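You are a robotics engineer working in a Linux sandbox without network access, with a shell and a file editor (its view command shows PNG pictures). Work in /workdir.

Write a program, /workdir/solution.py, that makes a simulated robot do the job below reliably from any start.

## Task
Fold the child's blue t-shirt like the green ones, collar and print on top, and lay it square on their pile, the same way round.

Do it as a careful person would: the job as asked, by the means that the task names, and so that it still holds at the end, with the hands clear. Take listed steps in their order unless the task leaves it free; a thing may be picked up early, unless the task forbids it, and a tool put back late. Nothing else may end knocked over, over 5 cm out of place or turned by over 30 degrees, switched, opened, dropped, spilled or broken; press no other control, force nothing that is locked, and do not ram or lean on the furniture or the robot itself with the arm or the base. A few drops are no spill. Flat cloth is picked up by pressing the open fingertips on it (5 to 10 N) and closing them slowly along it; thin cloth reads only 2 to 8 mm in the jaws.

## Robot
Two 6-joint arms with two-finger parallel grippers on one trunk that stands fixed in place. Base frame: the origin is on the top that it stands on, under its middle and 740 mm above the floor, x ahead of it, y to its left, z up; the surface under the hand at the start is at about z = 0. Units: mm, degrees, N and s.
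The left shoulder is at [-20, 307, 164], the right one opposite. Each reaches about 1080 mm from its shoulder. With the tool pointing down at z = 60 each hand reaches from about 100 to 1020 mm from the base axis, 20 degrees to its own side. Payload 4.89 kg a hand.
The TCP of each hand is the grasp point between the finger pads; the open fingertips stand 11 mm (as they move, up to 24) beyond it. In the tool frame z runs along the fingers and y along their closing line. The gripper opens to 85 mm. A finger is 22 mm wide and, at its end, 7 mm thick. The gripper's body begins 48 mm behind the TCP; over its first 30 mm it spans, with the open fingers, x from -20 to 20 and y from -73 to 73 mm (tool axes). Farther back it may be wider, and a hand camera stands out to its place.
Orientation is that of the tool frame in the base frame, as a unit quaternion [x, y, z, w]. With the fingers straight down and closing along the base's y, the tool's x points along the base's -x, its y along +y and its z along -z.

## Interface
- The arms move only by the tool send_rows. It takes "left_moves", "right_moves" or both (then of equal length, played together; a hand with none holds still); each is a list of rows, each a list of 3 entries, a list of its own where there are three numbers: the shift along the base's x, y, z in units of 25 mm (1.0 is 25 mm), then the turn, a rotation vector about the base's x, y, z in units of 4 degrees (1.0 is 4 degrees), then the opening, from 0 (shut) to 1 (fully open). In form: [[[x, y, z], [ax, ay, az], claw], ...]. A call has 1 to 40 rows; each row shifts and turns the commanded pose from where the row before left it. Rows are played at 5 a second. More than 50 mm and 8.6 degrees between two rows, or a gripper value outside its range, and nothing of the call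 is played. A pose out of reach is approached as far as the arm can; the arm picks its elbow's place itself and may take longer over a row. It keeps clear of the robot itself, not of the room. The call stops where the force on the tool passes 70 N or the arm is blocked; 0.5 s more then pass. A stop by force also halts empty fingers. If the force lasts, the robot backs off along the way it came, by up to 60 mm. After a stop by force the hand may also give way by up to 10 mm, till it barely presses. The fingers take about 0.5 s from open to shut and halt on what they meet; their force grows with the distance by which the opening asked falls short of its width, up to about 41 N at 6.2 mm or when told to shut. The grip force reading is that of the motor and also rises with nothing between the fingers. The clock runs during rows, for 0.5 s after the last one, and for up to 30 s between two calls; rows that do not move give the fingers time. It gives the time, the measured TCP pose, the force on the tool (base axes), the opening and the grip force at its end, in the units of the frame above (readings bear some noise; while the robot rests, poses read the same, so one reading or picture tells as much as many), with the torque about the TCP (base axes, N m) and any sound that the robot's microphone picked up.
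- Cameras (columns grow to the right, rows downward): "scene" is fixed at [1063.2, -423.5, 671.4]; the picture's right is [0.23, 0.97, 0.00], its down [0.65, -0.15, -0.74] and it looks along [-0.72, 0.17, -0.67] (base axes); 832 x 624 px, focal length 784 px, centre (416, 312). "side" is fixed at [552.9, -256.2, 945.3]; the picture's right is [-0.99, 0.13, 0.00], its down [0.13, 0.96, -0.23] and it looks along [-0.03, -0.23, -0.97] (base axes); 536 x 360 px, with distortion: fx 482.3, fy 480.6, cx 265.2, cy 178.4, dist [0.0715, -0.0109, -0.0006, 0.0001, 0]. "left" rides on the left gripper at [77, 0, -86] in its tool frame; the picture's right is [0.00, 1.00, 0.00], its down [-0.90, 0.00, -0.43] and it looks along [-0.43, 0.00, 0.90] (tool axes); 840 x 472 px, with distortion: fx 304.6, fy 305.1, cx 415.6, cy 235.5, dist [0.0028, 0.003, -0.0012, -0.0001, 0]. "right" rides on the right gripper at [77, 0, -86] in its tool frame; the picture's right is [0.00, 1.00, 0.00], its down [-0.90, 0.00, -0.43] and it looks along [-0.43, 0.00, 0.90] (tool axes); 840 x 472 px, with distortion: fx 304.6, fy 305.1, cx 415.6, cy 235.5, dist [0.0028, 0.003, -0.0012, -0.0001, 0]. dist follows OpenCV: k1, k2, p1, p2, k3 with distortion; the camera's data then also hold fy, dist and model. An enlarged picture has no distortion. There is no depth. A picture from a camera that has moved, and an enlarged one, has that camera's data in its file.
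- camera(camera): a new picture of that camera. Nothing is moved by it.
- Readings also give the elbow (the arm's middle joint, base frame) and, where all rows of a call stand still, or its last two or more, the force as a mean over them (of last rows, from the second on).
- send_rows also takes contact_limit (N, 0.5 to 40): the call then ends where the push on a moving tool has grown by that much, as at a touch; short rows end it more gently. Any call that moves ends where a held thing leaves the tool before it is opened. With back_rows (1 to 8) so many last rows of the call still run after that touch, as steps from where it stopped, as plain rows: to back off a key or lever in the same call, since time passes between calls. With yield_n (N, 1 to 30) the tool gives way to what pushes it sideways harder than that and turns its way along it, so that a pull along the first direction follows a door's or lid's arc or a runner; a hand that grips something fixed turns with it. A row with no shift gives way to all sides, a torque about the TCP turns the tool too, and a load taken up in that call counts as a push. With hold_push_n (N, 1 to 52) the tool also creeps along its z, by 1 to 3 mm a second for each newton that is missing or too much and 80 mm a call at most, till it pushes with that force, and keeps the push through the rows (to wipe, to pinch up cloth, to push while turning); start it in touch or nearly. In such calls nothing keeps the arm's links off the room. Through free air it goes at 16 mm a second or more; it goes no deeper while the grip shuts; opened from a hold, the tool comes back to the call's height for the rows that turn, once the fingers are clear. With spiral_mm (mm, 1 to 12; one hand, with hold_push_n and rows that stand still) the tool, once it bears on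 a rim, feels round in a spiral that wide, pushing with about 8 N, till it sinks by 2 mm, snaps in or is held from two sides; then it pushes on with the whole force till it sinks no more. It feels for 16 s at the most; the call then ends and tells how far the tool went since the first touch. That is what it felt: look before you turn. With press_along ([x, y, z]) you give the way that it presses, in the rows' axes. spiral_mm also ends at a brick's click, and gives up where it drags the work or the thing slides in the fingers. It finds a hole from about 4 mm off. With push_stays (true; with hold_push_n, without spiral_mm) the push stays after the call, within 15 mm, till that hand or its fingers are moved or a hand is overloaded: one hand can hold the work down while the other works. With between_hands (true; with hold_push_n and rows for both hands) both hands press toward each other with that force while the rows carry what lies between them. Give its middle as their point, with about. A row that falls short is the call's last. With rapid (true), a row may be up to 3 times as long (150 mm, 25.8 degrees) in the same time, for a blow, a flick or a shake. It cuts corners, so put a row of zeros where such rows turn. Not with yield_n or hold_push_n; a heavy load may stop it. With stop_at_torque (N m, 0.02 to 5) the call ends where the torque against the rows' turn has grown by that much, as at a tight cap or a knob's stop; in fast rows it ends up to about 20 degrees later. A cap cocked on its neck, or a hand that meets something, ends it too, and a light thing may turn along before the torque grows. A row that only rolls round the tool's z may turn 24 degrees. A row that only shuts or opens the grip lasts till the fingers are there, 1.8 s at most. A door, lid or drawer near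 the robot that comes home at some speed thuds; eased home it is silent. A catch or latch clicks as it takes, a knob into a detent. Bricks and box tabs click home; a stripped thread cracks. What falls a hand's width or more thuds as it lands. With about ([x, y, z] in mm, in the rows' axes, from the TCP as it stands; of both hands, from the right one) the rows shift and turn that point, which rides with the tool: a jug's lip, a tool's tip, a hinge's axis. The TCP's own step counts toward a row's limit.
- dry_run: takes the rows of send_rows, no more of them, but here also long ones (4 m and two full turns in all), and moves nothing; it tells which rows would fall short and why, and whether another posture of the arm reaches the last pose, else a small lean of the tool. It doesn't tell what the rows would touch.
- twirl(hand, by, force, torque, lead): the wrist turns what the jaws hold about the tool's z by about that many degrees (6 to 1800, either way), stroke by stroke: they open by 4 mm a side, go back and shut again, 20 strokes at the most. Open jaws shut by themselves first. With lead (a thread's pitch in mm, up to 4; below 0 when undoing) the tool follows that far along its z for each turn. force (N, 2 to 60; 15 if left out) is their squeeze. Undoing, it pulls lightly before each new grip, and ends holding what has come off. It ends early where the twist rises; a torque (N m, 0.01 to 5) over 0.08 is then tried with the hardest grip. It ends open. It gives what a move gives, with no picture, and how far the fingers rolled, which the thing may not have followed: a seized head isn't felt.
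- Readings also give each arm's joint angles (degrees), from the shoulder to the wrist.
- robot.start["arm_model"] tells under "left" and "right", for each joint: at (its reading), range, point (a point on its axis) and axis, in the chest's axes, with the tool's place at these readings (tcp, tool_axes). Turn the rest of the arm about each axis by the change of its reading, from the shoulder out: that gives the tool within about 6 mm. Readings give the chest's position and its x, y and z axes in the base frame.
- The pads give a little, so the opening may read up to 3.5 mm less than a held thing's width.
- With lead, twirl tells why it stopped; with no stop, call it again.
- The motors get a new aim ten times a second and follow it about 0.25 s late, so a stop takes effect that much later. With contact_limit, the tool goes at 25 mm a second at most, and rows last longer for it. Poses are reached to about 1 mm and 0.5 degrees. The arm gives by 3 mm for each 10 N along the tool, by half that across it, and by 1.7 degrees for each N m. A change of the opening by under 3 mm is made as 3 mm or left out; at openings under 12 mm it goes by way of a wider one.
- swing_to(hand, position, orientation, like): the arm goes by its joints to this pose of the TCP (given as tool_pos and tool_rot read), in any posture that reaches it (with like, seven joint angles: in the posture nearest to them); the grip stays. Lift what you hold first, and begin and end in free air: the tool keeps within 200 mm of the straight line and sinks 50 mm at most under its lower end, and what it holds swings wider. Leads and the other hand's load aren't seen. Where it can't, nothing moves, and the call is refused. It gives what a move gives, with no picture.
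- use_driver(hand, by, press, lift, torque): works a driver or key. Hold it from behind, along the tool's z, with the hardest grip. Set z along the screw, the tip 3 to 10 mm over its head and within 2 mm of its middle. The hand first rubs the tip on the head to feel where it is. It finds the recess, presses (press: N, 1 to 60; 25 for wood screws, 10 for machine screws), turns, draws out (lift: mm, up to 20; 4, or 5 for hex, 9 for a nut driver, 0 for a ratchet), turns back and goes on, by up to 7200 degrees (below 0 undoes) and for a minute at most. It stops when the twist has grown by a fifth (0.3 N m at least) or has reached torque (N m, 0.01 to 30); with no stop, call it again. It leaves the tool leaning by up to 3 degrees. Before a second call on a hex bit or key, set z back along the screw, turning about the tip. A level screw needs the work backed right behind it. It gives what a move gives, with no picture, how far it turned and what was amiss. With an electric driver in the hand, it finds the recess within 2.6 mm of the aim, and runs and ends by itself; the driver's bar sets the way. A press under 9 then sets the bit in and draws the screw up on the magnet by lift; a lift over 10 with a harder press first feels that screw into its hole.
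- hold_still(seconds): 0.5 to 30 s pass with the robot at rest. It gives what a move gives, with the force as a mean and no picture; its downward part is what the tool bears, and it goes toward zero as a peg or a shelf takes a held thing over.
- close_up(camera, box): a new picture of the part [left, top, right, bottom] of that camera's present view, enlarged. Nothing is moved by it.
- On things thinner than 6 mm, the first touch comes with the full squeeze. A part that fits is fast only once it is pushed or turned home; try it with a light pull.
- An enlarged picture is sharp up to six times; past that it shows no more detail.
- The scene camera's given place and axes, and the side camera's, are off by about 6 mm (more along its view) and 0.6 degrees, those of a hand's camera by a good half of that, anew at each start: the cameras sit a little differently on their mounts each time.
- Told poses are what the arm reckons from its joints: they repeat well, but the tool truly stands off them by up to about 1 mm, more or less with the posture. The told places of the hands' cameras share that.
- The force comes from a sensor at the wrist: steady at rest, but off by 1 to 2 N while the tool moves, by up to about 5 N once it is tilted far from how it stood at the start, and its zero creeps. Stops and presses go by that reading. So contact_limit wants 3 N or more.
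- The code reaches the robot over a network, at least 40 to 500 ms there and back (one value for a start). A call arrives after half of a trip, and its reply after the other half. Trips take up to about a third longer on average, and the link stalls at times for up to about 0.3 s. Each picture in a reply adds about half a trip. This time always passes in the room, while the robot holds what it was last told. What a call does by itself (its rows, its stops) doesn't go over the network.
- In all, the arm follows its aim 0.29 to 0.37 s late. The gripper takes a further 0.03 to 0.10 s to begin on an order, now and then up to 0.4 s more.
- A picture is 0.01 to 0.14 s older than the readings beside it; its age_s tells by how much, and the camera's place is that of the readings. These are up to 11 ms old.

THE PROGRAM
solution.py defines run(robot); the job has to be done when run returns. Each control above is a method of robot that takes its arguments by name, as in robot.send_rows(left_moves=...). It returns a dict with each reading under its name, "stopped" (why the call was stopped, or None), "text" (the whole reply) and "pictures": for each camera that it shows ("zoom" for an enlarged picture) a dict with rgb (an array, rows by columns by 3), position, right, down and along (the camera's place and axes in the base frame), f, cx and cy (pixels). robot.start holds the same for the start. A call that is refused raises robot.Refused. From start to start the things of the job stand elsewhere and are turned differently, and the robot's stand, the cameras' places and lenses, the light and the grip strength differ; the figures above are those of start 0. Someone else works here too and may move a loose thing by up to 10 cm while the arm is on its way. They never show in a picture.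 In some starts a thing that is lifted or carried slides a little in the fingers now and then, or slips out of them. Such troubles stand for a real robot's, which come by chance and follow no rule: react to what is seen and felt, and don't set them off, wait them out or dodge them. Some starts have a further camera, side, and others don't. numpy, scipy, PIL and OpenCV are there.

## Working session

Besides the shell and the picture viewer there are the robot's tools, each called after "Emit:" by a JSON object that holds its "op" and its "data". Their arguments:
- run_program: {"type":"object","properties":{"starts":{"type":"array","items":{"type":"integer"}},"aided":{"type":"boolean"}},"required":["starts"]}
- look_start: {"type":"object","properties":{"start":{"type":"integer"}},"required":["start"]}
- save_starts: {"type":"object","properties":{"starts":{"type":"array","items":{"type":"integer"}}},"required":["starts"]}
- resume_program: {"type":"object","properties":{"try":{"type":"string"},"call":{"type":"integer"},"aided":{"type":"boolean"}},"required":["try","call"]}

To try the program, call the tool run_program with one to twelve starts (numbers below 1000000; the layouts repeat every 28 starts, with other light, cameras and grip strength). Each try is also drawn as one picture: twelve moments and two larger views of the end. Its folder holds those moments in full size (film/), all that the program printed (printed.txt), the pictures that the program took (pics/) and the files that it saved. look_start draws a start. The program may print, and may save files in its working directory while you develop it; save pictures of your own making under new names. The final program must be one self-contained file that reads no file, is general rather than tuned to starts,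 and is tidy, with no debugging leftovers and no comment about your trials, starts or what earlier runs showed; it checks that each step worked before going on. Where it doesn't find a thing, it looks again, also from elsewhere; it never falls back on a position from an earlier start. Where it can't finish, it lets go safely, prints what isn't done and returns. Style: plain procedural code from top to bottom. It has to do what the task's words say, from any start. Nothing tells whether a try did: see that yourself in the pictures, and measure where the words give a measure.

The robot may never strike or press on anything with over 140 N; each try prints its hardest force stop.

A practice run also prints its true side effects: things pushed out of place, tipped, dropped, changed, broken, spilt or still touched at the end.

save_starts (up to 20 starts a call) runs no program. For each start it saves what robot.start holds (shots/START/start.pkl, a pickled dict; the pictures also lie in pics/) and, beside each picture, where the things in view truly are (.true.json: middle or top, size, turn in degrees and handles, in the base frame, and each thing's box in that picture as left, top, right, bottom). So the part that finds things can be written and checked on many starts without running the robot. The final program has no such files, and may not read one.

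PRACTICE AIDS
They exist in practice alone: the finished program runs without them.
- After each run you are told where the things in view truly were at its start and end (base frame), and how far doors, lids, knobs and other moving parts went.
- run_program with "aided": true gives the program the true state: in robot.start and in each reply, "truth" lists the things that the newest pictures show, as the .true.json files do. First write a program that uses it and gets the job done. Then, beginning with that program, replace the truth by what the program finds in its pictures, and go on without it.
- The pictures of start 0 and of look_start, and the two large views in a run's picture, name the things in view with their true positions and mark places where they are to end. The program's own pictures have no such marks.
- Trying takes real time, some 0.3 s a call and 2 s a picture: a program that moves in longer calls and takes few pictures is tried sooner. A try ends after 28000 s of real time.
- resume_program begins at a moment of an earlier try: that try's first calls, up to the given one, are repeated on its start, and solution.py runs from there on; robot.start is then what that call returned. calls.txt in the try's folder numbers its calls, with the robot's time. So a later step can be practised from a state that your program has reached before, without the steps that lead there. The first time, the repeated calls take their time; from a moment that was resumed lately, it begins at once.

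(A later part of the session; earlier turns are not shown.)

View /workdir/tmp/m.jpg

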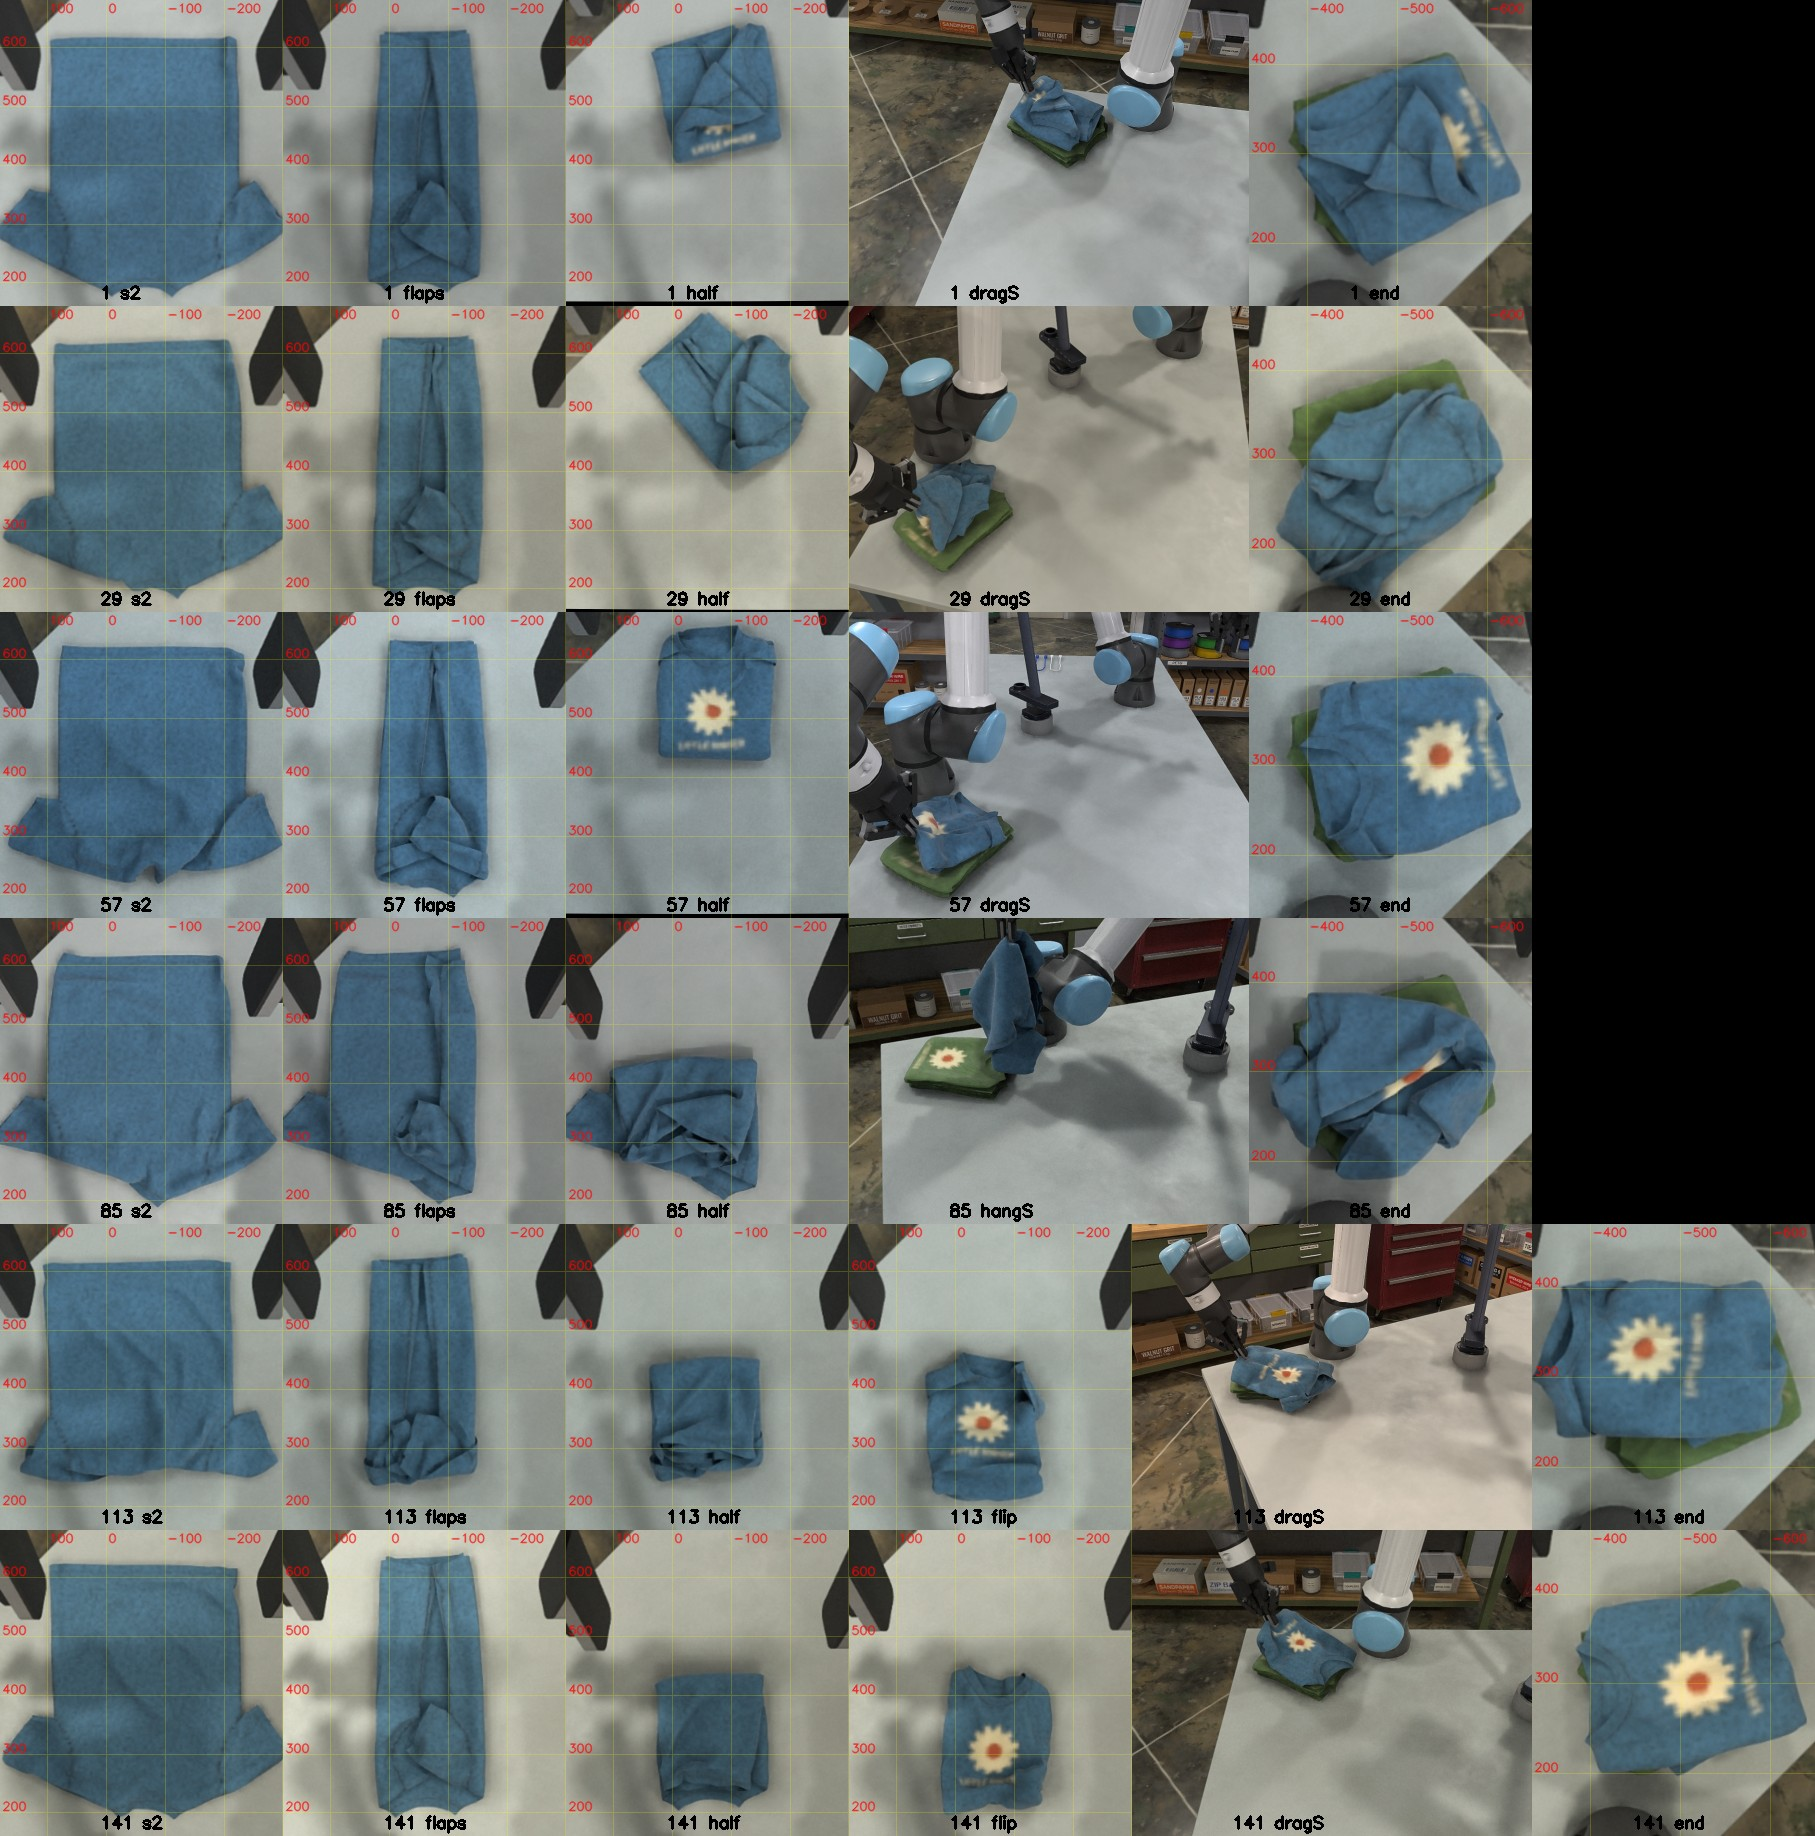

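View /workdir/tmp/m2.jpg

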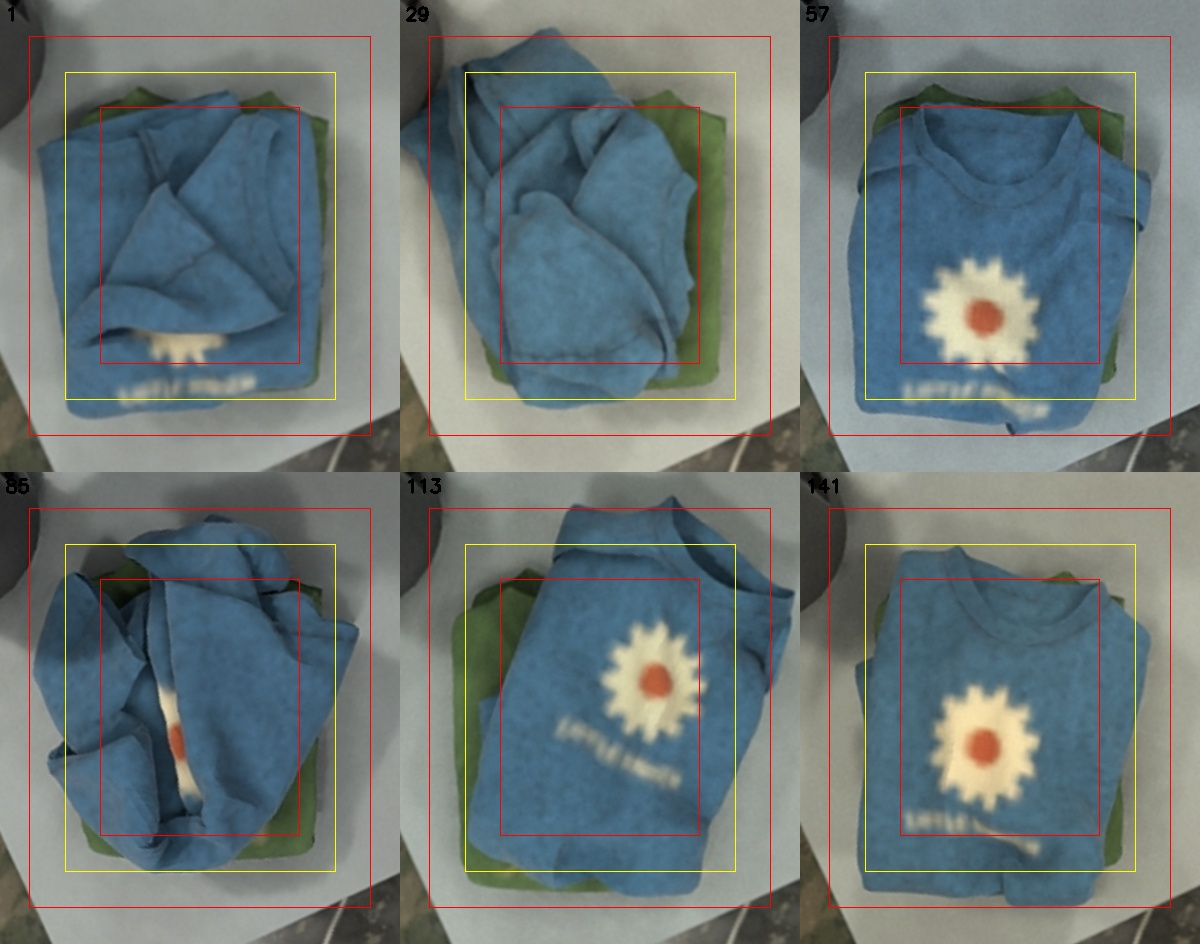

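```bash
cd /workdir; for s in 1 29 85; do echo == $s; cut -c1-230 runs/013_start$s/log.txt | awk '/T s2/{f=1} f' | head -48; done
```

```text
== 1
   T s2 [[608, 99, 2], [610, -216, 6], [295, -297, 11], [273, 180, 5], [193, -61, 2]] 0.97 18.0
edge [587.5  92.5] [287.18421053 184.63157895] -65.0
  t=47.4 real 5 l [588.0, 84.2, 164.6] w25.9 F[-0.3, -0.4, -0.6] r [286.0, 175.9, 163.9] w25.9 F[0.5, -0.2, -0.3] 
  t=49.1 real 8 l [588.0, 84.0, 28.3] w25.9 F[-0.1, -0.6, -0.3] r [285.3, 176.2, 27.5] w25.9 F[-0.6, 0.2, -0.1] 
  t=50.4 real 14 l [588.5, 83.6, 25.7] w26.2 F[-1.6, -0.3, 8.0] r [285.9, 176.2, 25.2] w26.2 F[-0.7, -0.2, 8.5] 
  t=52.2 real 25 l [589.0, 83.6, 26.1] w2.9 F[-0.2, -1.2, 8.2] r [286.0, 176.1, 25.5] w1.9 F[-1.0, -0.5, 9.0] 
  t=57.0 real 48 l [586.5, -66.1, 31.8] w2.9 F[0.1, -0.6, 0.4] r [286.5, -123.1, 32.0] w1.9 F[0.2, 0.8, -1.0] 
  t=58.7 real 17 l [586.1, -73.3, 120.6] w25.6 F[-0.4, -1.3, -1.1] r [286.7, -131.1, 120.8] w25.9 F[0.0, -0.2, -2.1] 
  t=60.0 real 2 l [587.0, -67.2, 171.4] w25.6 F[-0.7, -0.4, -0.5] r [286.6, -124.5, 171.3] w25.9 F[-0.4, -0.3, -1.2] 
  t=62.4 real 3 l [398.7, 250.0, 222.3] w25.6 F[0.8, -0.8, -0.4] r [399.3, -251.0, 222.4] w25.9 F[0.0, 0.2, -0.7] 
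edge [ 590.5 -221. ] [ 297.25 -305.5 ] -65.0
  t=66.3 real 7 l [297.5, -295.6, 162.6] w25.6 F[-0.1, 0.0, -0.4] r [590.0, -212.4, 162.3] w25.9 F[-0.5, -0.9, -0.7] 
  t=68.7 real 14 l [296.1, -296.1, 26.8] w25.6 F[0.4, -0.3, -0.3] r [590.6, -212.7, 26.3] w25.9 F[-0.3, -0.4, -0.5] 
  t=70.1 real 12 l [296.4, -296.4, 25.7] w25.9 F[0.6, 0.2, 7.6] r [590.7, -212.6, 25.4] w25.9 F[-1.1, 0.0, 8.6] 
  t=71.8 real 19 l [296.9, -296.5, 26.1] w1.9 F[-0.8, 0.6, 7.6] r [590.5, -212.4, 25.7] w1.9 F[0.8, -0.3, 8.7] 
  t=76.6 real 71 l [297.0, -16.2, 32.0] w1.9 F[0.1, -0.5, 1.1] r [589.6, -65.4, 31.9] w1.9 F[-0.6, -0.9, 1.5] 
  t=78.4 real 17 l [297.1, -7.8, 120.8] w25.9 F[0.2, 0.2, -0.6] r [589.8, -57.5, 120.7] w25.9 F[-0.9, 0.1, -0.1] 
  t=79.5 real 2 l [296.5, -14.5, 171.6] w25.9 F[-0.4, -0.6, -0.5] r [589.4, -64.3, 171.4] w25.9 F[0.1, -0.4, -0.5] 
  t=82.0 real 4 l [399.0, 330.7, 282.9] w38.7 F[-0.2, -0.7, -0.4] r [459.2, -60.2, 399.9] w85.1 F[-0.8, -0.4, -0.1] 
   T flaps [[606, -69, 8], [609, -63, 20], [290, -21, 10], [285, -113, 15], [200, -47, 2]] 0.51 28.0
ends 625.0 196.0
  t=85.5 real 6 l [200.0, 32.3, 152.5] w29.4 F[0.3, -0.3, -0.2] r [213.6, -153.1, 152.0] w29.4 F[0.5, -0.1, -0.8] 
  t=87.1 real 6 l [200.6, 12.7, 28.6] w30.1 F[0.1, -0.2, 2.3] r [214.1, -132.3, 28.4] w29.4 F[-0.3, -0.2, 2.3] 
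  t=88.4 real 23 l [201.0, 12.5, 28.0] w30.1 F[0.1, 0.6, 7.6] r [213.9, -132.4, 27.9] w30.1 F[0.6, -1.0, 5.6] 
  t=99.2 real 189 l [201.1, 12.7, 28.5] w0.0 F[-0.3, 0.6, 7.3] r [214.4, -132.3, 28.8] w2.9 F[0.7, -0.1, 4.9] 
  t=103.9 real 54 l [641.8, 11.7, 38.3] w0.0 F[-0.4, -1.1, -0.5] r [642.1, -133.4, 38.1] w2.6 F[-0.6, -0.6, -0.5] 
  t=105.7 real 19 l [656.1, 16.9, 123.7] w25.9 F[-0.4, -0.6, -1.5] r [656.7, -138.2, 123.5] w25.6 F[0.0, -0.4, -0.8] 
  t=109.5 real 10 l [400.2, 329.8, 284.4] w38.7 F[0.4, -0.5, -0.6] r [584.9, -60.7, 401.7] w85.1 F[0.0, -0.7, 0.0] 
   T half [[602, -51, 8], [603, -46, 20], [553, -52, 19], [553, -108, 14], [570, -133, 25]] 0.27 54.0
  t=113.7 real 6 r [430.8, -86.5, 153.9] w36.5 F[-0.2, -0.6, 0.0] 
  t=115.3 real 9 r [431.0, -86.8, 29.8] w36.5 F[-0.3, -0.1, 0.2] 
  t=116.6 real 18 r [431.8, -86.9, 26.2] w36.8 F[0.5, 1.5, 6.8] 
  t=123.1 real 91 r [431.7, -86.8, 27.6] w5.1 F[0.9, -0.1, 7.3] 
  t=131.8 real 125 r [265.9, -564.2, 108.2] w4.5 F[0.2, 0.9, -1.8] 
  t=133.6 real 23 r [336.0, -586.6, 108.5] w4.5 F[0.0, -0.6, -1.4] 
   T dragS [[243, -437, 50], [243, -433, 59], [262, -479, 55], [317, -465, 55], [337, -450, 64]] 0.25 103.0
  t=135.0 real 17 r [341.1, -599.1, 80.0] w4.5 F[0.2, 0.6, -1.6] 
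  t=137.0 real 18 r [344.8, -611.1, 167.1] w36.5 F[0.5, 0.5, -1.3] 
  t=138.8 real 3 r [390.8, -489.4, 351.9] w85.1 F[-1.1, -0.8, -1.3] 
   T end [[243, -437, 50], [243, -433, 60], [262, -479, 56], [318, -466, 55], [338, -452, 64]] 0.26 91.0
   T endS [[243, -437, 50], [243, -433, 60], [262, -479, 56], [318, -466, 55], [338, -452, 64]] 0.26 91.0
== 29
   T s2 [[613, 89, 2], [604, -206, 9], [295, -305, 6], [280, 168, 4], [203, -68, 7]] 0.94 28.0
edge [592.  88.] [290.75 172.5 ] -70.25
  t=57.9 real 5 l [592.3, 79.2, 165.2] w26.5 F[-0.1, 0.2, -0.7] r [290.3, 163.1, 165.1] w25.5 F[-0.1, 0.0, -0.6] 
  t=59.7 real 6 l [593.1, 79.1, 28.9] w26.5 F[0.3, 0.1, -0.1] r [290.5, 162.4, 28.4] w25.5 F[0.3, 0.3, 0.1] 
  t=61.2 real 15 l [593.2, 78.2, 25.9] w26.8 F[-1.7, -0.4, 9.5] r [290.6, 163.0, 25.6] w26.0 F[-1.7, -0.9, 10.3] 
  t=63.2 real 23 l [593.7, 78.2, 26.5] w2.8 F[-0.7, -0.6, 10.1] r [290.7, 163.0, 26.1] w3.5 F[0.7, -0.7, 8.2] 
  t=68.2 real 93 l [591.3, -71.7, 31.1] w2.5 F[-0.3, 0.6, 0.3] r [290.0, -120.4, 33.2] w2.8 F[0.1, 0.2, 1.1] 
  t=70.1 real 18 l [590.8, -78.9, 119.4] w25.5 F[-0.5, 0.9, -1.3] r [290.9, -128.4, 121.2] w25.5 F[-0.1, -0.1, -0.2] 
  t=71.6 real 4 l [590.9, -73.1, 171.1] w25.5 F[0.7, 0.3, -0.6] r [290.1, -122.3, 172.2] w25.5 F[-0.4, -0.3, -0.4] 
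  t=74.2 real 4 l [399.0, 250.2, 221.6] w25.5 F[-0.3, 0.4, -0.3] r [399.9, -250.6, 222.7] w25.5 F[-0.5, 0.2, -0.8] 
edge [ 596.5 -212. ] [ 305.2 -310.1] -70.25
  t=77.5 real 5 l [303.4, -300.0, 161.6] w25.5 F[0.0, 0.6, -0.3] r [597.1, -203.3, 163.0] w25.5 F[-0.4, 0.2, -0.1] 
  t=79.3 real 7 l [304.7, -300.5, 26.5] w25.5 F[-0.3, 0.9, 2.7] r [596.8, -203.5, 27.2] w25.5 F[0.2, 0.0, 0.1] 
  t=80.9 real 13 l [304.6, -300.5, 26.3] w26.0 F[-0.7, 0.7, 6.1] r [597.4, -203.1, 25.7] w26.0 F[-1.8, 0.3, 8.5] 
  t=87.3 real 64 l [304.7, -300.5, 26.7] w2.5 F[-0.1, 1.7, 6.4] r [597.5, -203.0, 26.2] w8.5 F[0.8, 1.6, 8.9] 
  t=92.2 real 55 l [304.9, -21.8, 31.8] w2.5 F[-0.2, -0.5, 1.0] r [595.3, -84.9, 32.2] w4.0 F[0.0, -0.5, -0.9] 
  t=94.2 real 21 l [304.8, -13.9, 120.5] w26.5 F[-0.1, -0.4, -0.3] r [595.3, -76.7, 121.4] w26.0 F[0.2, 0.3, -1.3] 
  t=95.6 real 4 l [304.5, -20.2, 171.6] w26.5 F[0.1, 0.4, -0.3] r [595.1, -83.2, 171.9] w26.0 F[-0.1, 0.3, -1.1] 
  t=98.3 real 4 l [398.7, 330.1, 283.0] w38.5 F[0.1, 0.2, -0.3] r [459.3, -59.7, 400.5] w85.2 F[-0.3, 0.8, -0.9] 
   T flaps [[615, -64, 13], [599, -81, 15], [299, -26, 19], [281, -99, 18], [202, -57, 2]] 0.51 32.0
ends 625.0 194.5
  t=102.2 real 5 l [207.3, 29.5, 152.5] w29.5 F[0.1, 0.1, -0.2] r [214.8, -155.5, 152.3] w30.0 F[0.2, 0.1, -0.5] 
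  t=104.0 real 8 l [207.6, 9.3, 29.5] w29.5 F[-0.6, 0.2, 4.9] r [214.7, -135.1, 29.2] w30.0 F[0.5, -0.3, 3.4] 
  t=105.5 real 21 l [207.8, 9.2, 29.3] w29.5 F[-0.6, 0.5, 6.1] r [215.8, -135.0, 28.7] w30.5 F[0.3, -0.5, 5.3] 
  t=107.3 real 23 l [207.9, 9.4, 29.1] w0.0 F[0.2, 0.0, 4.7] r [215.5, -134.9, 29.2] w2.0 F[0.4, -0.3, 5.8] 
  t=112.3 real 55 l [630.5, 9.2, 40.1] w0.0 F[-0.3, 0.4, 0.9] r [630.1, -135.7, 40.2] w1.5 F[-0.5, 0.1, 0.0] 
  t=114.3 real 26 l [638.1, 14.1, 128.5] w26.0 F[-0.1, 0.1, 0.3] r [637.6, -141.2, 128.8] w25.5 F[0.1, 0.7, -0.7] 
  t=117.4 real 7 l [399.3, 330.4, 282.8] w40.0 F[0.1, 0.5, 0.0] r [580.4, -59.9, 401.0] w85.2 F[-0.7, 0.3, -1.1] 
   T half [[614, -5, 11], [614, -29, 14], [508, -71, 12], [547, -107, 16], [542, -202, 25]] 0.31 63.0
  t=121.3 real 6 r [422.6, -119.8, 153.8] w36.0 F[0.3, -0.2, 0.0] 
  t=123.0 real 17 r [423.9, -119.3, 34.3] w37.5 F[1.9, -0.2, 12.9] 
  t=124.6 real 29 r [423.4, -119.4, 35.4] w37.2 F[0.7, -0.5, 8.9] 
  t=127.3 real 51 r [422.7, -119.9, 35.2] w4.5 F[0.5, 0.8, 5.1] 
  t=136.3 real 117 r [263.8, -575.4, 163.7] w3.5 F[0.1, 0.3, -0.3] 
  t=138.0 real 22 r [329.0, -568.0, 163.2] w3.5 F[-0.9, 0.3, -0.2] 
   T dragS [[164, -411, 13], [180, -396, 24], [234, -472, 87], [266, -452, 78], [361, -483, 68]] 0.25 158.0
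  t=140.4 real 26 r [340.0, -599.7, 79.5] w3.5 F[-0.3, 0.7, 0.6] 
  t=142.4 real 22 r [344.7, -611.9, 166.4] w35.5 F[-0.1, 0.1, 0.0] 
  t=144.4 real 20 r [390.8, -490.1, 351.6] w84.8 F[0.0, 0.8, -1.3] 
   T end [[155, -416, 23], [175, -404, 27], [225, -490, 64], [259, -476, 82], [365, -487, 67]] 0.28 95.0
   T endS [[154, -416, 23], [175, -404, 27], [225, -490, 64], [259, -476, 82], [365, -487, 67]] 0.28 95.0
== 85
   T s2 [[621, 63, 3], [608, -181, 2], [298, -278, 7], [302, 184, 3], [231, -42, 7]] 0.88 22.0
edge [593.5  85. ] [308.22727273 190.54545455] -55.25
  t=49.0 real 4 l [534.6, 153.0, 201.0] w29.9 F[-0.9, 0.1, -0.6] r [351.6, 113.8, 231.0] w41.2 F[-0.7, 0.7, -0.8] 
   OFF left 104
   OFF right 105
  t=50.0 real 2 l [534.6, 152.8, 201.7] w26.0 F[-0.1, -0.3, -0.4] r [351.8, 113.9, 231.3] w26.5 F[-0.1, 0.9, -0.9] stopped in row 1 (left hand): the arm was blocked (arm near the other arm); the commanded 
   OFF left 199
   OFF right 219
  t=51.6 real 2 l [534.4, 152.8, 193.9] w26.0 F[-0.5, -0.1, 0.5] r [351.8, 114.1, 222.3] w26.5 F[0.0, 1.3, -0.1] 
   OFF right 9
  t=53.1 real 2 l [534.4, 152.7, 186.4] w26.0 F[-0.2, -0.2, 0.0] r [351.8, 114.0, 214.0] w26.5 F[0.2, 0.6, -0.3] 
   OFF right 8
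  t=54.8 real 2 l [534.8, 152.8, 178.0] w26.0 F[-0.3, 0.1, 0.7] r [352.0, 114.1, 205.9] w26.5 F[-0.5, 0.6, -0.4] 
   OFF left 8
   OFF right 8
  t=56.5 real 3 l [534.6, 152.7, 179.1] w0.0 F[-0.3, 0.2, 0.5] r [352.0, 114.0, 205.9] w0.0 F[-0.6, 0.5, -0.4] 
  t=57.7 real 2 l [534.6, 152.6, 179.1] w0.0 F[-0.2, 0.2, 0.5] r [345.9, 119.8, 190.7] w0.0 F[0.1, 0.4, -0.5] 
   OFF left 248
   OFF right 280
  t=59.3 real 2 l [534.4, 152.9, 187.1] w26.0 F[-0.5, -0.3, -0.6] r [348.8, 118.9, 228.5] w26.0 F[0.2, 1.5, -0.5] 
   OFF left 82
   OFF right 52
  t=60.8 real 2 l [534.0, 152.9, 237.6] w26.0 F[-0.1, 0.4, -0.2] r [346.3, 119.4, 278.9] w26.0 F[-1.1, 0.7, -1.3] 
  t=63.3 real 4 l [400.1, 249.7, 224.5] w26.0 F[0.0, -0.5, -0.2] r [399.3, -249.7, 223.9] w26.0 F[0.6, 0.7, -0.5] 
edge [ 587.5 -197. ] [ 304.     -287.5625] -55.25
  t=66.9 real 5 l [303.3, -277.9, 164.0] w26.0 F[-0.2, 0.4, -0.1] r [587.1, -187.0, 163.8] w26.0 F[-0.9, 0.5, -0.5] 
  t=68.6 real 7 l [304.0, -278.1, 27.9] w26.0 F[-0.2, -0.4, 0.3] r [586.6, -187.6, 27.7] w26.0 F[-0.4, 0.7, -0.7] 
  t=70.2 real 13 l [304.2, -278.8, 26.1] w26.5 F[-1.3, 0.5, 7.5] r [587.4, -186.7, 26.1] w26.5 F[-2.4, 0.5, 8.4] 
  t=76.8 real 83 l [304.6, -278.6, 26.3] w2.1 F[-1.6, 0.6, 7.7] r [587.8, -186.6, 26.5] w6.4 F[-1.1, 2.3, 7.6] 
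  t=81.2 real 45 l [303.8, -14.7, 31.5] w2.1 F[0.0, 0.0, 0.8] r [586.7, -70.0, 31.6] w2.3 F[-1.3, 0.0, 0.6] 
  t=83.2 real 19 l [303.0, -7.0, 120.4] w26.0 F[-0.6, 0.0, 0.0] r [586.2, -62.4, 120.2] w26.5 F[-0.5, 1.1, -1.1] 
  t=84.6 real 6 l [303.0, -12.4, 170.9] w26.0 F[-0.2, 0.2, 0.1] r [586.3, -68.5, 170.9] w26.5 F[0.1, 0.1, -0.6] 
  t=87.3 real 4 l [399.3, 330.9, 282.5] w40.5 F[0.1, -0.1, -0.3] r [459.0, -60.4, 399.6] w85.1 F[-0.6, 0.7, 0.9] 
   T flaps [[624, 62, 3], [603, -90, 17], [302, -25, 11], [310, 190, 4], [234, -40, 7]] 0.68 26.0
ends 622.75 226.0
  t=91.3 real 6 l [606.1, 62.9, 152.2] w31.3 F[-0.5, 0.3, 0.2] r [610.1, -105.9, 152.1] w29.9 F[0.4, 0.6, 0.1] 
  t=93.7 real 12 l [606.1, 43.1, 27.7] w29.7 F[-0.1, -0.2, 0.9] r [610.2, -85.8, 28.8] w30.4 F[-0.5, 0.8, 4.5] 
  t=95.3 real 15 l [606.6, 43.0, 26.6] w29.9 F[-1.5, 0.0, 8.7] r [610.6, -85.7, 28.5] w30.4 F[-1.3, 0.2, 6.6] 
  t=101.9 real 65 l [606.9, 42.9, 27.2] w2.8 F[-1.6, -0.3, 6.6] r [610.3, -85.8, 29.2] w2.3 F[0.1, 0.6, 6.4] 
  t=106.1 real 44 l [280.4, 43.0, 41.2] w2.8 F[-0.2, -0.1, 1.3] r [279.9, -86.1, 41.8] w2.1 F[0.0, 0.7, 0.9] 
  t=108.2 real 20 l [280.1, 48.0, 130.6] w26.0 F[0.1, 0.4, 0.6] r [279.7, -91.0, 130.8] w26.0 F[0.2, 0.0, 0.1] 
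  t=112.1 real 7 l [398.5, 329.5, 283.2] w40.5 F[0.2, -0.3, -0.2] r [422.2, -60.1, 401.0] w85.1 F[-1.0, 0.9, 0.5] 
   T half [[299, 57, 25], [269, -93, 19], [309, -24, 8], [314, 190, 4], [237, -40, 8]] 0.38 51.0
  t=116.2 real 5 r [422.1, -18.7, 153.9] w36.3 F[-0.1, 0.3, 0.4] 
  t=118.0 real 6 r [422.1, -18.7, 29.7] w36.3 F[-0.6, 1.3, 1.0] 
  t=119.5 real 14 r [422.8, -18.5, 26.8] w36.8 F[-1.2, -0.5, 6.6] 
  t=126.3 real 94 r [422.7, -18.0, 28.4] w6.9 F[0.9, 0.9, 6.5] 
  t=133.1 real 83 r [260.4, -378.0, 332.5] w6.0 F[-0.2, 0.6, -0.9] 
```

```bash
cd /workdir; for s in 57 113 141; do echo == $s; cut -c1-230 runs/013_start$s/log.txt | awk '/T flaps/{f=1} f' | head -48; done
```

```text
== 57
   T flaps [[623, -72, 17], [598, -80, 17], [300, -45, 20], [284, -112, 16], [218, -57, 3]] 0.49 39.0
ends 628.75 216.25
  t=97.2 real 6 l [233.3, 20.1, 152.6] w29.0 F[0.6, -0.5, -0.5] r [228.8, -163.6, 152.4] w30.4 F[0.8, -0.3, 0.1] 
  t=99.0 real 8 l [233.4, 0.5, 29.5] w29.0 F[-0.5, -1.0, 3.6] r [229.4, -143.5, 28.6] w30.4 F[-0.1, -0.5, 1.4] 
  t=100.6 real 16 l [234.3, 0.1, 29.0] w29.7 F[0.0, -0.1, 7.9] r [229.9, -143.7, 27.3] w30.4 F[-0.3, -0.4, 5.5] 
  t=107.0 real 72 l [234.1, 0.2, 29.5] w2.3 F[0.8, -1.3, 5.2] r [229.4, -143.6, 28.0] w2.0 F[1.0, -0.8, 6.1] 
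  t=111.9 real 58 l [634.4, 0.9, 38.6] w2.3 F[0.3, -0.4, 1.0] r [634.7, -143.5, 38.5] w2.0 F[0.2, 1.3, 0.3] 
  t=114.0 real 21 l [649.6, 6.1, 124.4] w26.4 F[0.4, -0.4, -0.6] r [649.6, -149.2, 124.0] w26.1 F[0.2, 1.9, 0.0] 
  t=117.4 real 10 l [398.4, 331.0, 283.4] w40.3 F[0.3, -0.7, -0.5] r [584.8, -60.0, 401.4] w84.8 F[-0.1, 1.0, -0.1] 
   T half [[617, -75, 15], [589, -84, 15], [554, -78, 20], [483, -60, 6], [656, -59, 11]] 0.27 43.0
  t=121.5 real 6 r [445.8, -71.4, 154.3] w36.0 F[0.3, -0.2, 0.3] 
  t=123.3 real 10 r [446.1, -71.4, 29.7] w36.0 F[0.2, -0.2, 1.5] 
  t=124.9 real 19 r [446.1, -71.3, 27.6] w36.0 F[0.1, -0.3, 3.9] 
  t=131.5 real 83 r [446.1, -71.9, 28.5] w6.9 F[0.6, -0.4, 3.2] 
  t=140.6 real 137 r [263.5, -585.7, 133.7] w3.3 F[0.4, 0.2, -0.8] 
  t=142.4 real 26 r [333.4, -577.1, 133.4] w3.3 F[0.1, 0.4, -0.3] 
   T dragS [[281, -425, 56], [295, -450, 55], [299, -490, 62], [311, -549, 76], [276, -403, 48]] 0.24 126.0
  t=144.6 real 25 r [341.9, -600.2, 79.7] w3.3 F[-0.1, 0.5, 0.6] 
  t=146.8 real 27 r [345.9, -612.1, 167.2] w36.3 F[0.4, 0.3, -0.6] 
  t=148.8 real 4 r [391.4, -490.1, 352.3] w85.1 F[-0.7, 0.9, -0.1] 
   T end [[283, -432, 56], [298, -457, 56], [305, -497, 64], [316, -563, 52], [277, -408, 52]] 0.27 84.0
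   T endS [[283, -432, 56], [298, -457, 56], [305, -497, 64], [316, -563, 52], [277, -408, 52]] 0.27 84.0
== 113
   T flaps [[608, -36, 17], [609, -68, 18], [279, -24, 34], [279, -27, 31], [312, -61, 7]] 0.44 46.0
ends 622.0 248.5
  t=87.2 real 6 l [605.5, 32.2, 152.7] w31.1 F[-0.2, -1.3, -0.1] r [614.8, -137.0, 153.2] w30.0 F[0.1, -0.2, 0.7] 
  t=88.7 real 7 l [605.6, 12.8, 28.1] w31.1 F[-0.2, -1.0, 1.2] r [614.8, -116.7, 28.8] w30.0 F[0.0, -0.5, 1.9] 
  t=90.0 real 15 l [605.7, 12.3, 27.5] w31.4 F[-0.3, -0.1, 5.8] r [614.7, -116.4, 28.1] w30.3 F[-1.0, -0.2, 7.1] 
  t=96.5 real 73 l [605.8, 12.3, 28.2] w3.7 F[-1.4, -1.8, 6.6] r [614.9, -117.3, 28.5] w3.0 F[-0.7, 0.1, 6.9] 
  t=100.2 real 42 l [302.9, 11.5, 40.5] w3.7 F[0.3, -1.3, 1.3] r [302.6, -116.8, 42.3] w3.0 F[-0.5, 0.3, 1.5] 
  t=101.9 real 23 l [303.0, 17.6, 130.3] w25.5 F[-0.4, -1.0, -0.8] r [302.5, -122.3, 130.6] w25.5 F[0.0, -0.4, -0.1] 
  t=105.2 real 8 l [399.6, 330.5, 282.3] w40.0 F[0.4, -1.3, -0.6] r [439.6, -61.2, 401.2] w85.1 F[-1.4, 0.9, 1.2] 
   T half [[285, -43, 44], [290, -81, 28], [289, -28, 33], [288, -32, 31], [321, -65, 4]] 0.24 54.0
  t=108.6 real 5 l [426.8, 28.9, 151.7] w36.6 F[0.5, -0.9, -0.8] r [435.6, -140.2, 153.4] w36.3 F[0.1, -0.6, -0.2] 
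  t=110.1 real 10 l [427.1, 9.1, 31.7] w36.6 F[-0.3, -0.8, 3.4] r [435.9, -120.0, 32.3] w36.6 F[-0.4, -0.7, 3.6] 
  t=112.0 real 30 l [427.1, 8.9, 31.2] w33.7 F[-1.0, 0.2, 6.7] r [436.1, -119.6, 31.5] w36.6 F[-1.2, -1.5, 6.5] 
  t=118.5 real 124 l [427.3, 8.8, 32.4] w8.1 F[0.0, -0.1, 6.6] r [436.2, -119.8, 33.3] w8.1 F[0.1, -0.6, 7.2] 
  t=123.6 real 102 l [240.2, 9.2, 39.4] w7.8 F[0.6, -1.8, 1.4] r [248.1, -120.3, 53.4] w7.0 F[0.8, -0.7, -0.2] 
   OFF right 16
  t=125.5 real 24 l [225.7, 14.5, 123.8] w36.3 F[0.1, -0.8, -0.7] r [233.3, -125.2, 138.7] w35.9 F[0.3, -1.4, -0.7] 
  t=128.8 real 8 l [399.7, 330.5, 283.0] w39.6 F[-0.4, -0.2, 0.1] r [439.9, -60.3, 401.9] w84.7 F[-1.6, 1.1, 0.9] 
   T flip [[346, -32, 7], [337, -93, 10], [362, -28, 4], [365, -25, 1], [453, -63, 5]] 0.28 51.0
  t=132.1 real 6 r [227.9, -52.1, 153.6] w36.3 F[0.1, -0.6, 0.8] 
  t=133.7 real 10 r [227.8, -51.7, 30.5] w36.3 F[-0.2, -0.1, 2.4] 
  t=135.0 real 16 r [228.2, -51.9, 29.5] w36.6 F[-0.3, -0.6, 4.8] 
  t=141.6 real 95 r [228.4, -51.6, 30.5] w7.0 F[0.7, 0.1, 6.6] 
  t=149.7 real 107 r [336.2, -586.9, 108.5] w3.3 F[-0.6, -0.2, 0.1] 
   T dragS [[268, -477, 46], [327, -480, 46], [305, -392, 41], [293, -379, 31], [351, -350, 44]] 0.29 102.0
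  t=151.0 real 17 r [341.1, -600.9, 78.7] w3.3 F[-1.0, -0.1, 1.5] 
  t=152.7 real 19 r [345.6, -612.6, 166.2] w36.3 F[-0.7, -0.8, 0.2] 
  t=154.4 real 8 r [391.7, -490.8, 351.0] w85.1 F[-0.7, 1.1, 0.4] 
   T end [[276, -481, 46], [330, -482, 47], [305, -392, 42], [293, -379, 31], [350, -350, 43]] 0.3 83.0
   T endS [[276, -481, 46], [330, -482, 47], [305, -392, 42], [293, -379, 31], [350, -350, 43]] 0.3 83.0
== 141
   T flaps [[614, -67, 10], [611, -73, 23], [300, -28, 9], [311, -91, 21], [206, -54, 2]] 0.51 33.0
ends 633.25 199.75
  t=97.8 real 5 l [620.4, 20.3, 151.5] w31.6 F[-0.7, 0.6, -0.1] r [625.5, -148.4, 153.1] w30.0 F[-0.1, 0.3, 0.4] 
  t=99.4 real 7 l [621.2, 0.5, 28.2] w31.6 F[-0.4, 0.6, 3.0] r [625.5, -127.9, 28.5] w30.0 F[-0.1, 0.3, 1.3] 
  t=101.5 real 19 l [621.3, 0.5, 27.9] w29.1 F[-1.3, 0.6, 5.9] r [625.7, -128.0, 26.9] w30.5 F[-0.9, -0.1, 5.7] 
  t=108.1 real 69 l [621.5, 0.3, 28.5] w3.6 F[-1.3, 0.1, 6.7] r [625.9, -128.1, 27.5] w2.8 F[-0.8, 0.2, 5.2] 
  t=112.8 real 53 l [253.4, 0.8, 41.2] w3.1 F[1.0, -0.1, 0.6] r [253.6, -128.3, 42.2] w2.8 F[0.8, 0.1, 0.6] 
  t=114.6 real 22 l [253.3, 6.3, 130.8] w26.3 F[0.4, 0.5, -0.8] r [254.1, -133.2, 131.0] w26.0 F[0.1, -0.1, -0.3] 
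  t=117.8 real 8 l [399.1, 330.0, 282.8] w39.5 F[-0.2, -0.2, -0.1] r [406.2, -59.9, 402.1] w85.1 F[0.1, -0.9, -0.3] 
   T half [[247, -64, 12], [245, -79, 5], [309, -27, 9], [321, -90, 15], [218, -55, 2]] 0.28 41.0
  t=121.4 real 5 r [413.5, -66.3, 154.2] w35.6 F[0.0, 0.5, 0.3] 
  t=123.0 real 10 r [413.6, -66.3, 30.4] w35.6 F[0.8, -0.3, 0.4] 
  t=124.5 real 20 r [413.9, -65.9, 27.7] w36.4 F[-0.4, -0.6, 7.6] 
  t=131.1 real 101 r [413.6, -65.3, 29.1] w8.1 F[-0.1, 0.3, 8.5] 
  t=136.5 real 90 r [237.9, -66.1, 36.6] w6.7 F[-0.3, 0.8, 1.9] 
  t=138.3 real 23 r [222.6, -66.2, 121.5] w36.1 F[-0.4, 0.8, -0.3] 
  t=141.8 real 11 l [398.9, 329.9, 282.8] w39.5 F[-0.3, -0.4, -0.3] r [439.9, -60.5, 400.9] w85.1 F[0.3, -1.1, -0.5] 
   T flip [[361, -42, 4], [349, -81, 2], [332, -23, 20], [325, -94, 24], [423, -66, 2]] 0.26 67.0
  t=145.3 real 6 r [232.0, -66.0, 153.1] w36.1 F[0.3, -0.4, 0.0] 
  t=146.9 real 10 r [232.8, -65.3, 31.2] w36.4 F[-0.5, -0.8, 6.4] 
  t=148.3 real 21 r [232.5, -65.5, 31.3] w36.4 F[-0.6, 0.2, 6.4] 
  t=155.0 real 109 r [233.2, -65.1, 31.8] w8.1 F[0.5, 0.4, 6.2] 
  t=163.1 real 99 r [333.6, -577.1, 133.1] w5.9 F[-0.1, -0.2, -0.1] 
   T dragS [[262, -449, 47], [311, -445, 50], [257, -482, 56], [328, -478, 59], [284, -390, 43]] 0.25 131.0
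  t=164.8 real 19 r [341.2, -599.5, 78.7] w5.9 F[0.3, -0.4, 0.6] 
  t=166.6 real 17 r [345.5, -611.5, 166.3] w36.1 F[0.4, -0.2, 0.2] 
  t=168.4 real 3 r [391.5, -489.6, 350.9] w84.8 F[0.0, -0.7, 0.5] 
   T end [[262, -450, 48], [311, -445, 50], [258, -485, 56], [329, -479, 59], [283, -392, 43]] 0.28 91.0
   T endS [[262, -450, 48], [311, -445, 50], [258, -485, 56], [329, -479, 59], [283, -392, 43]] 0.28 91.0
```

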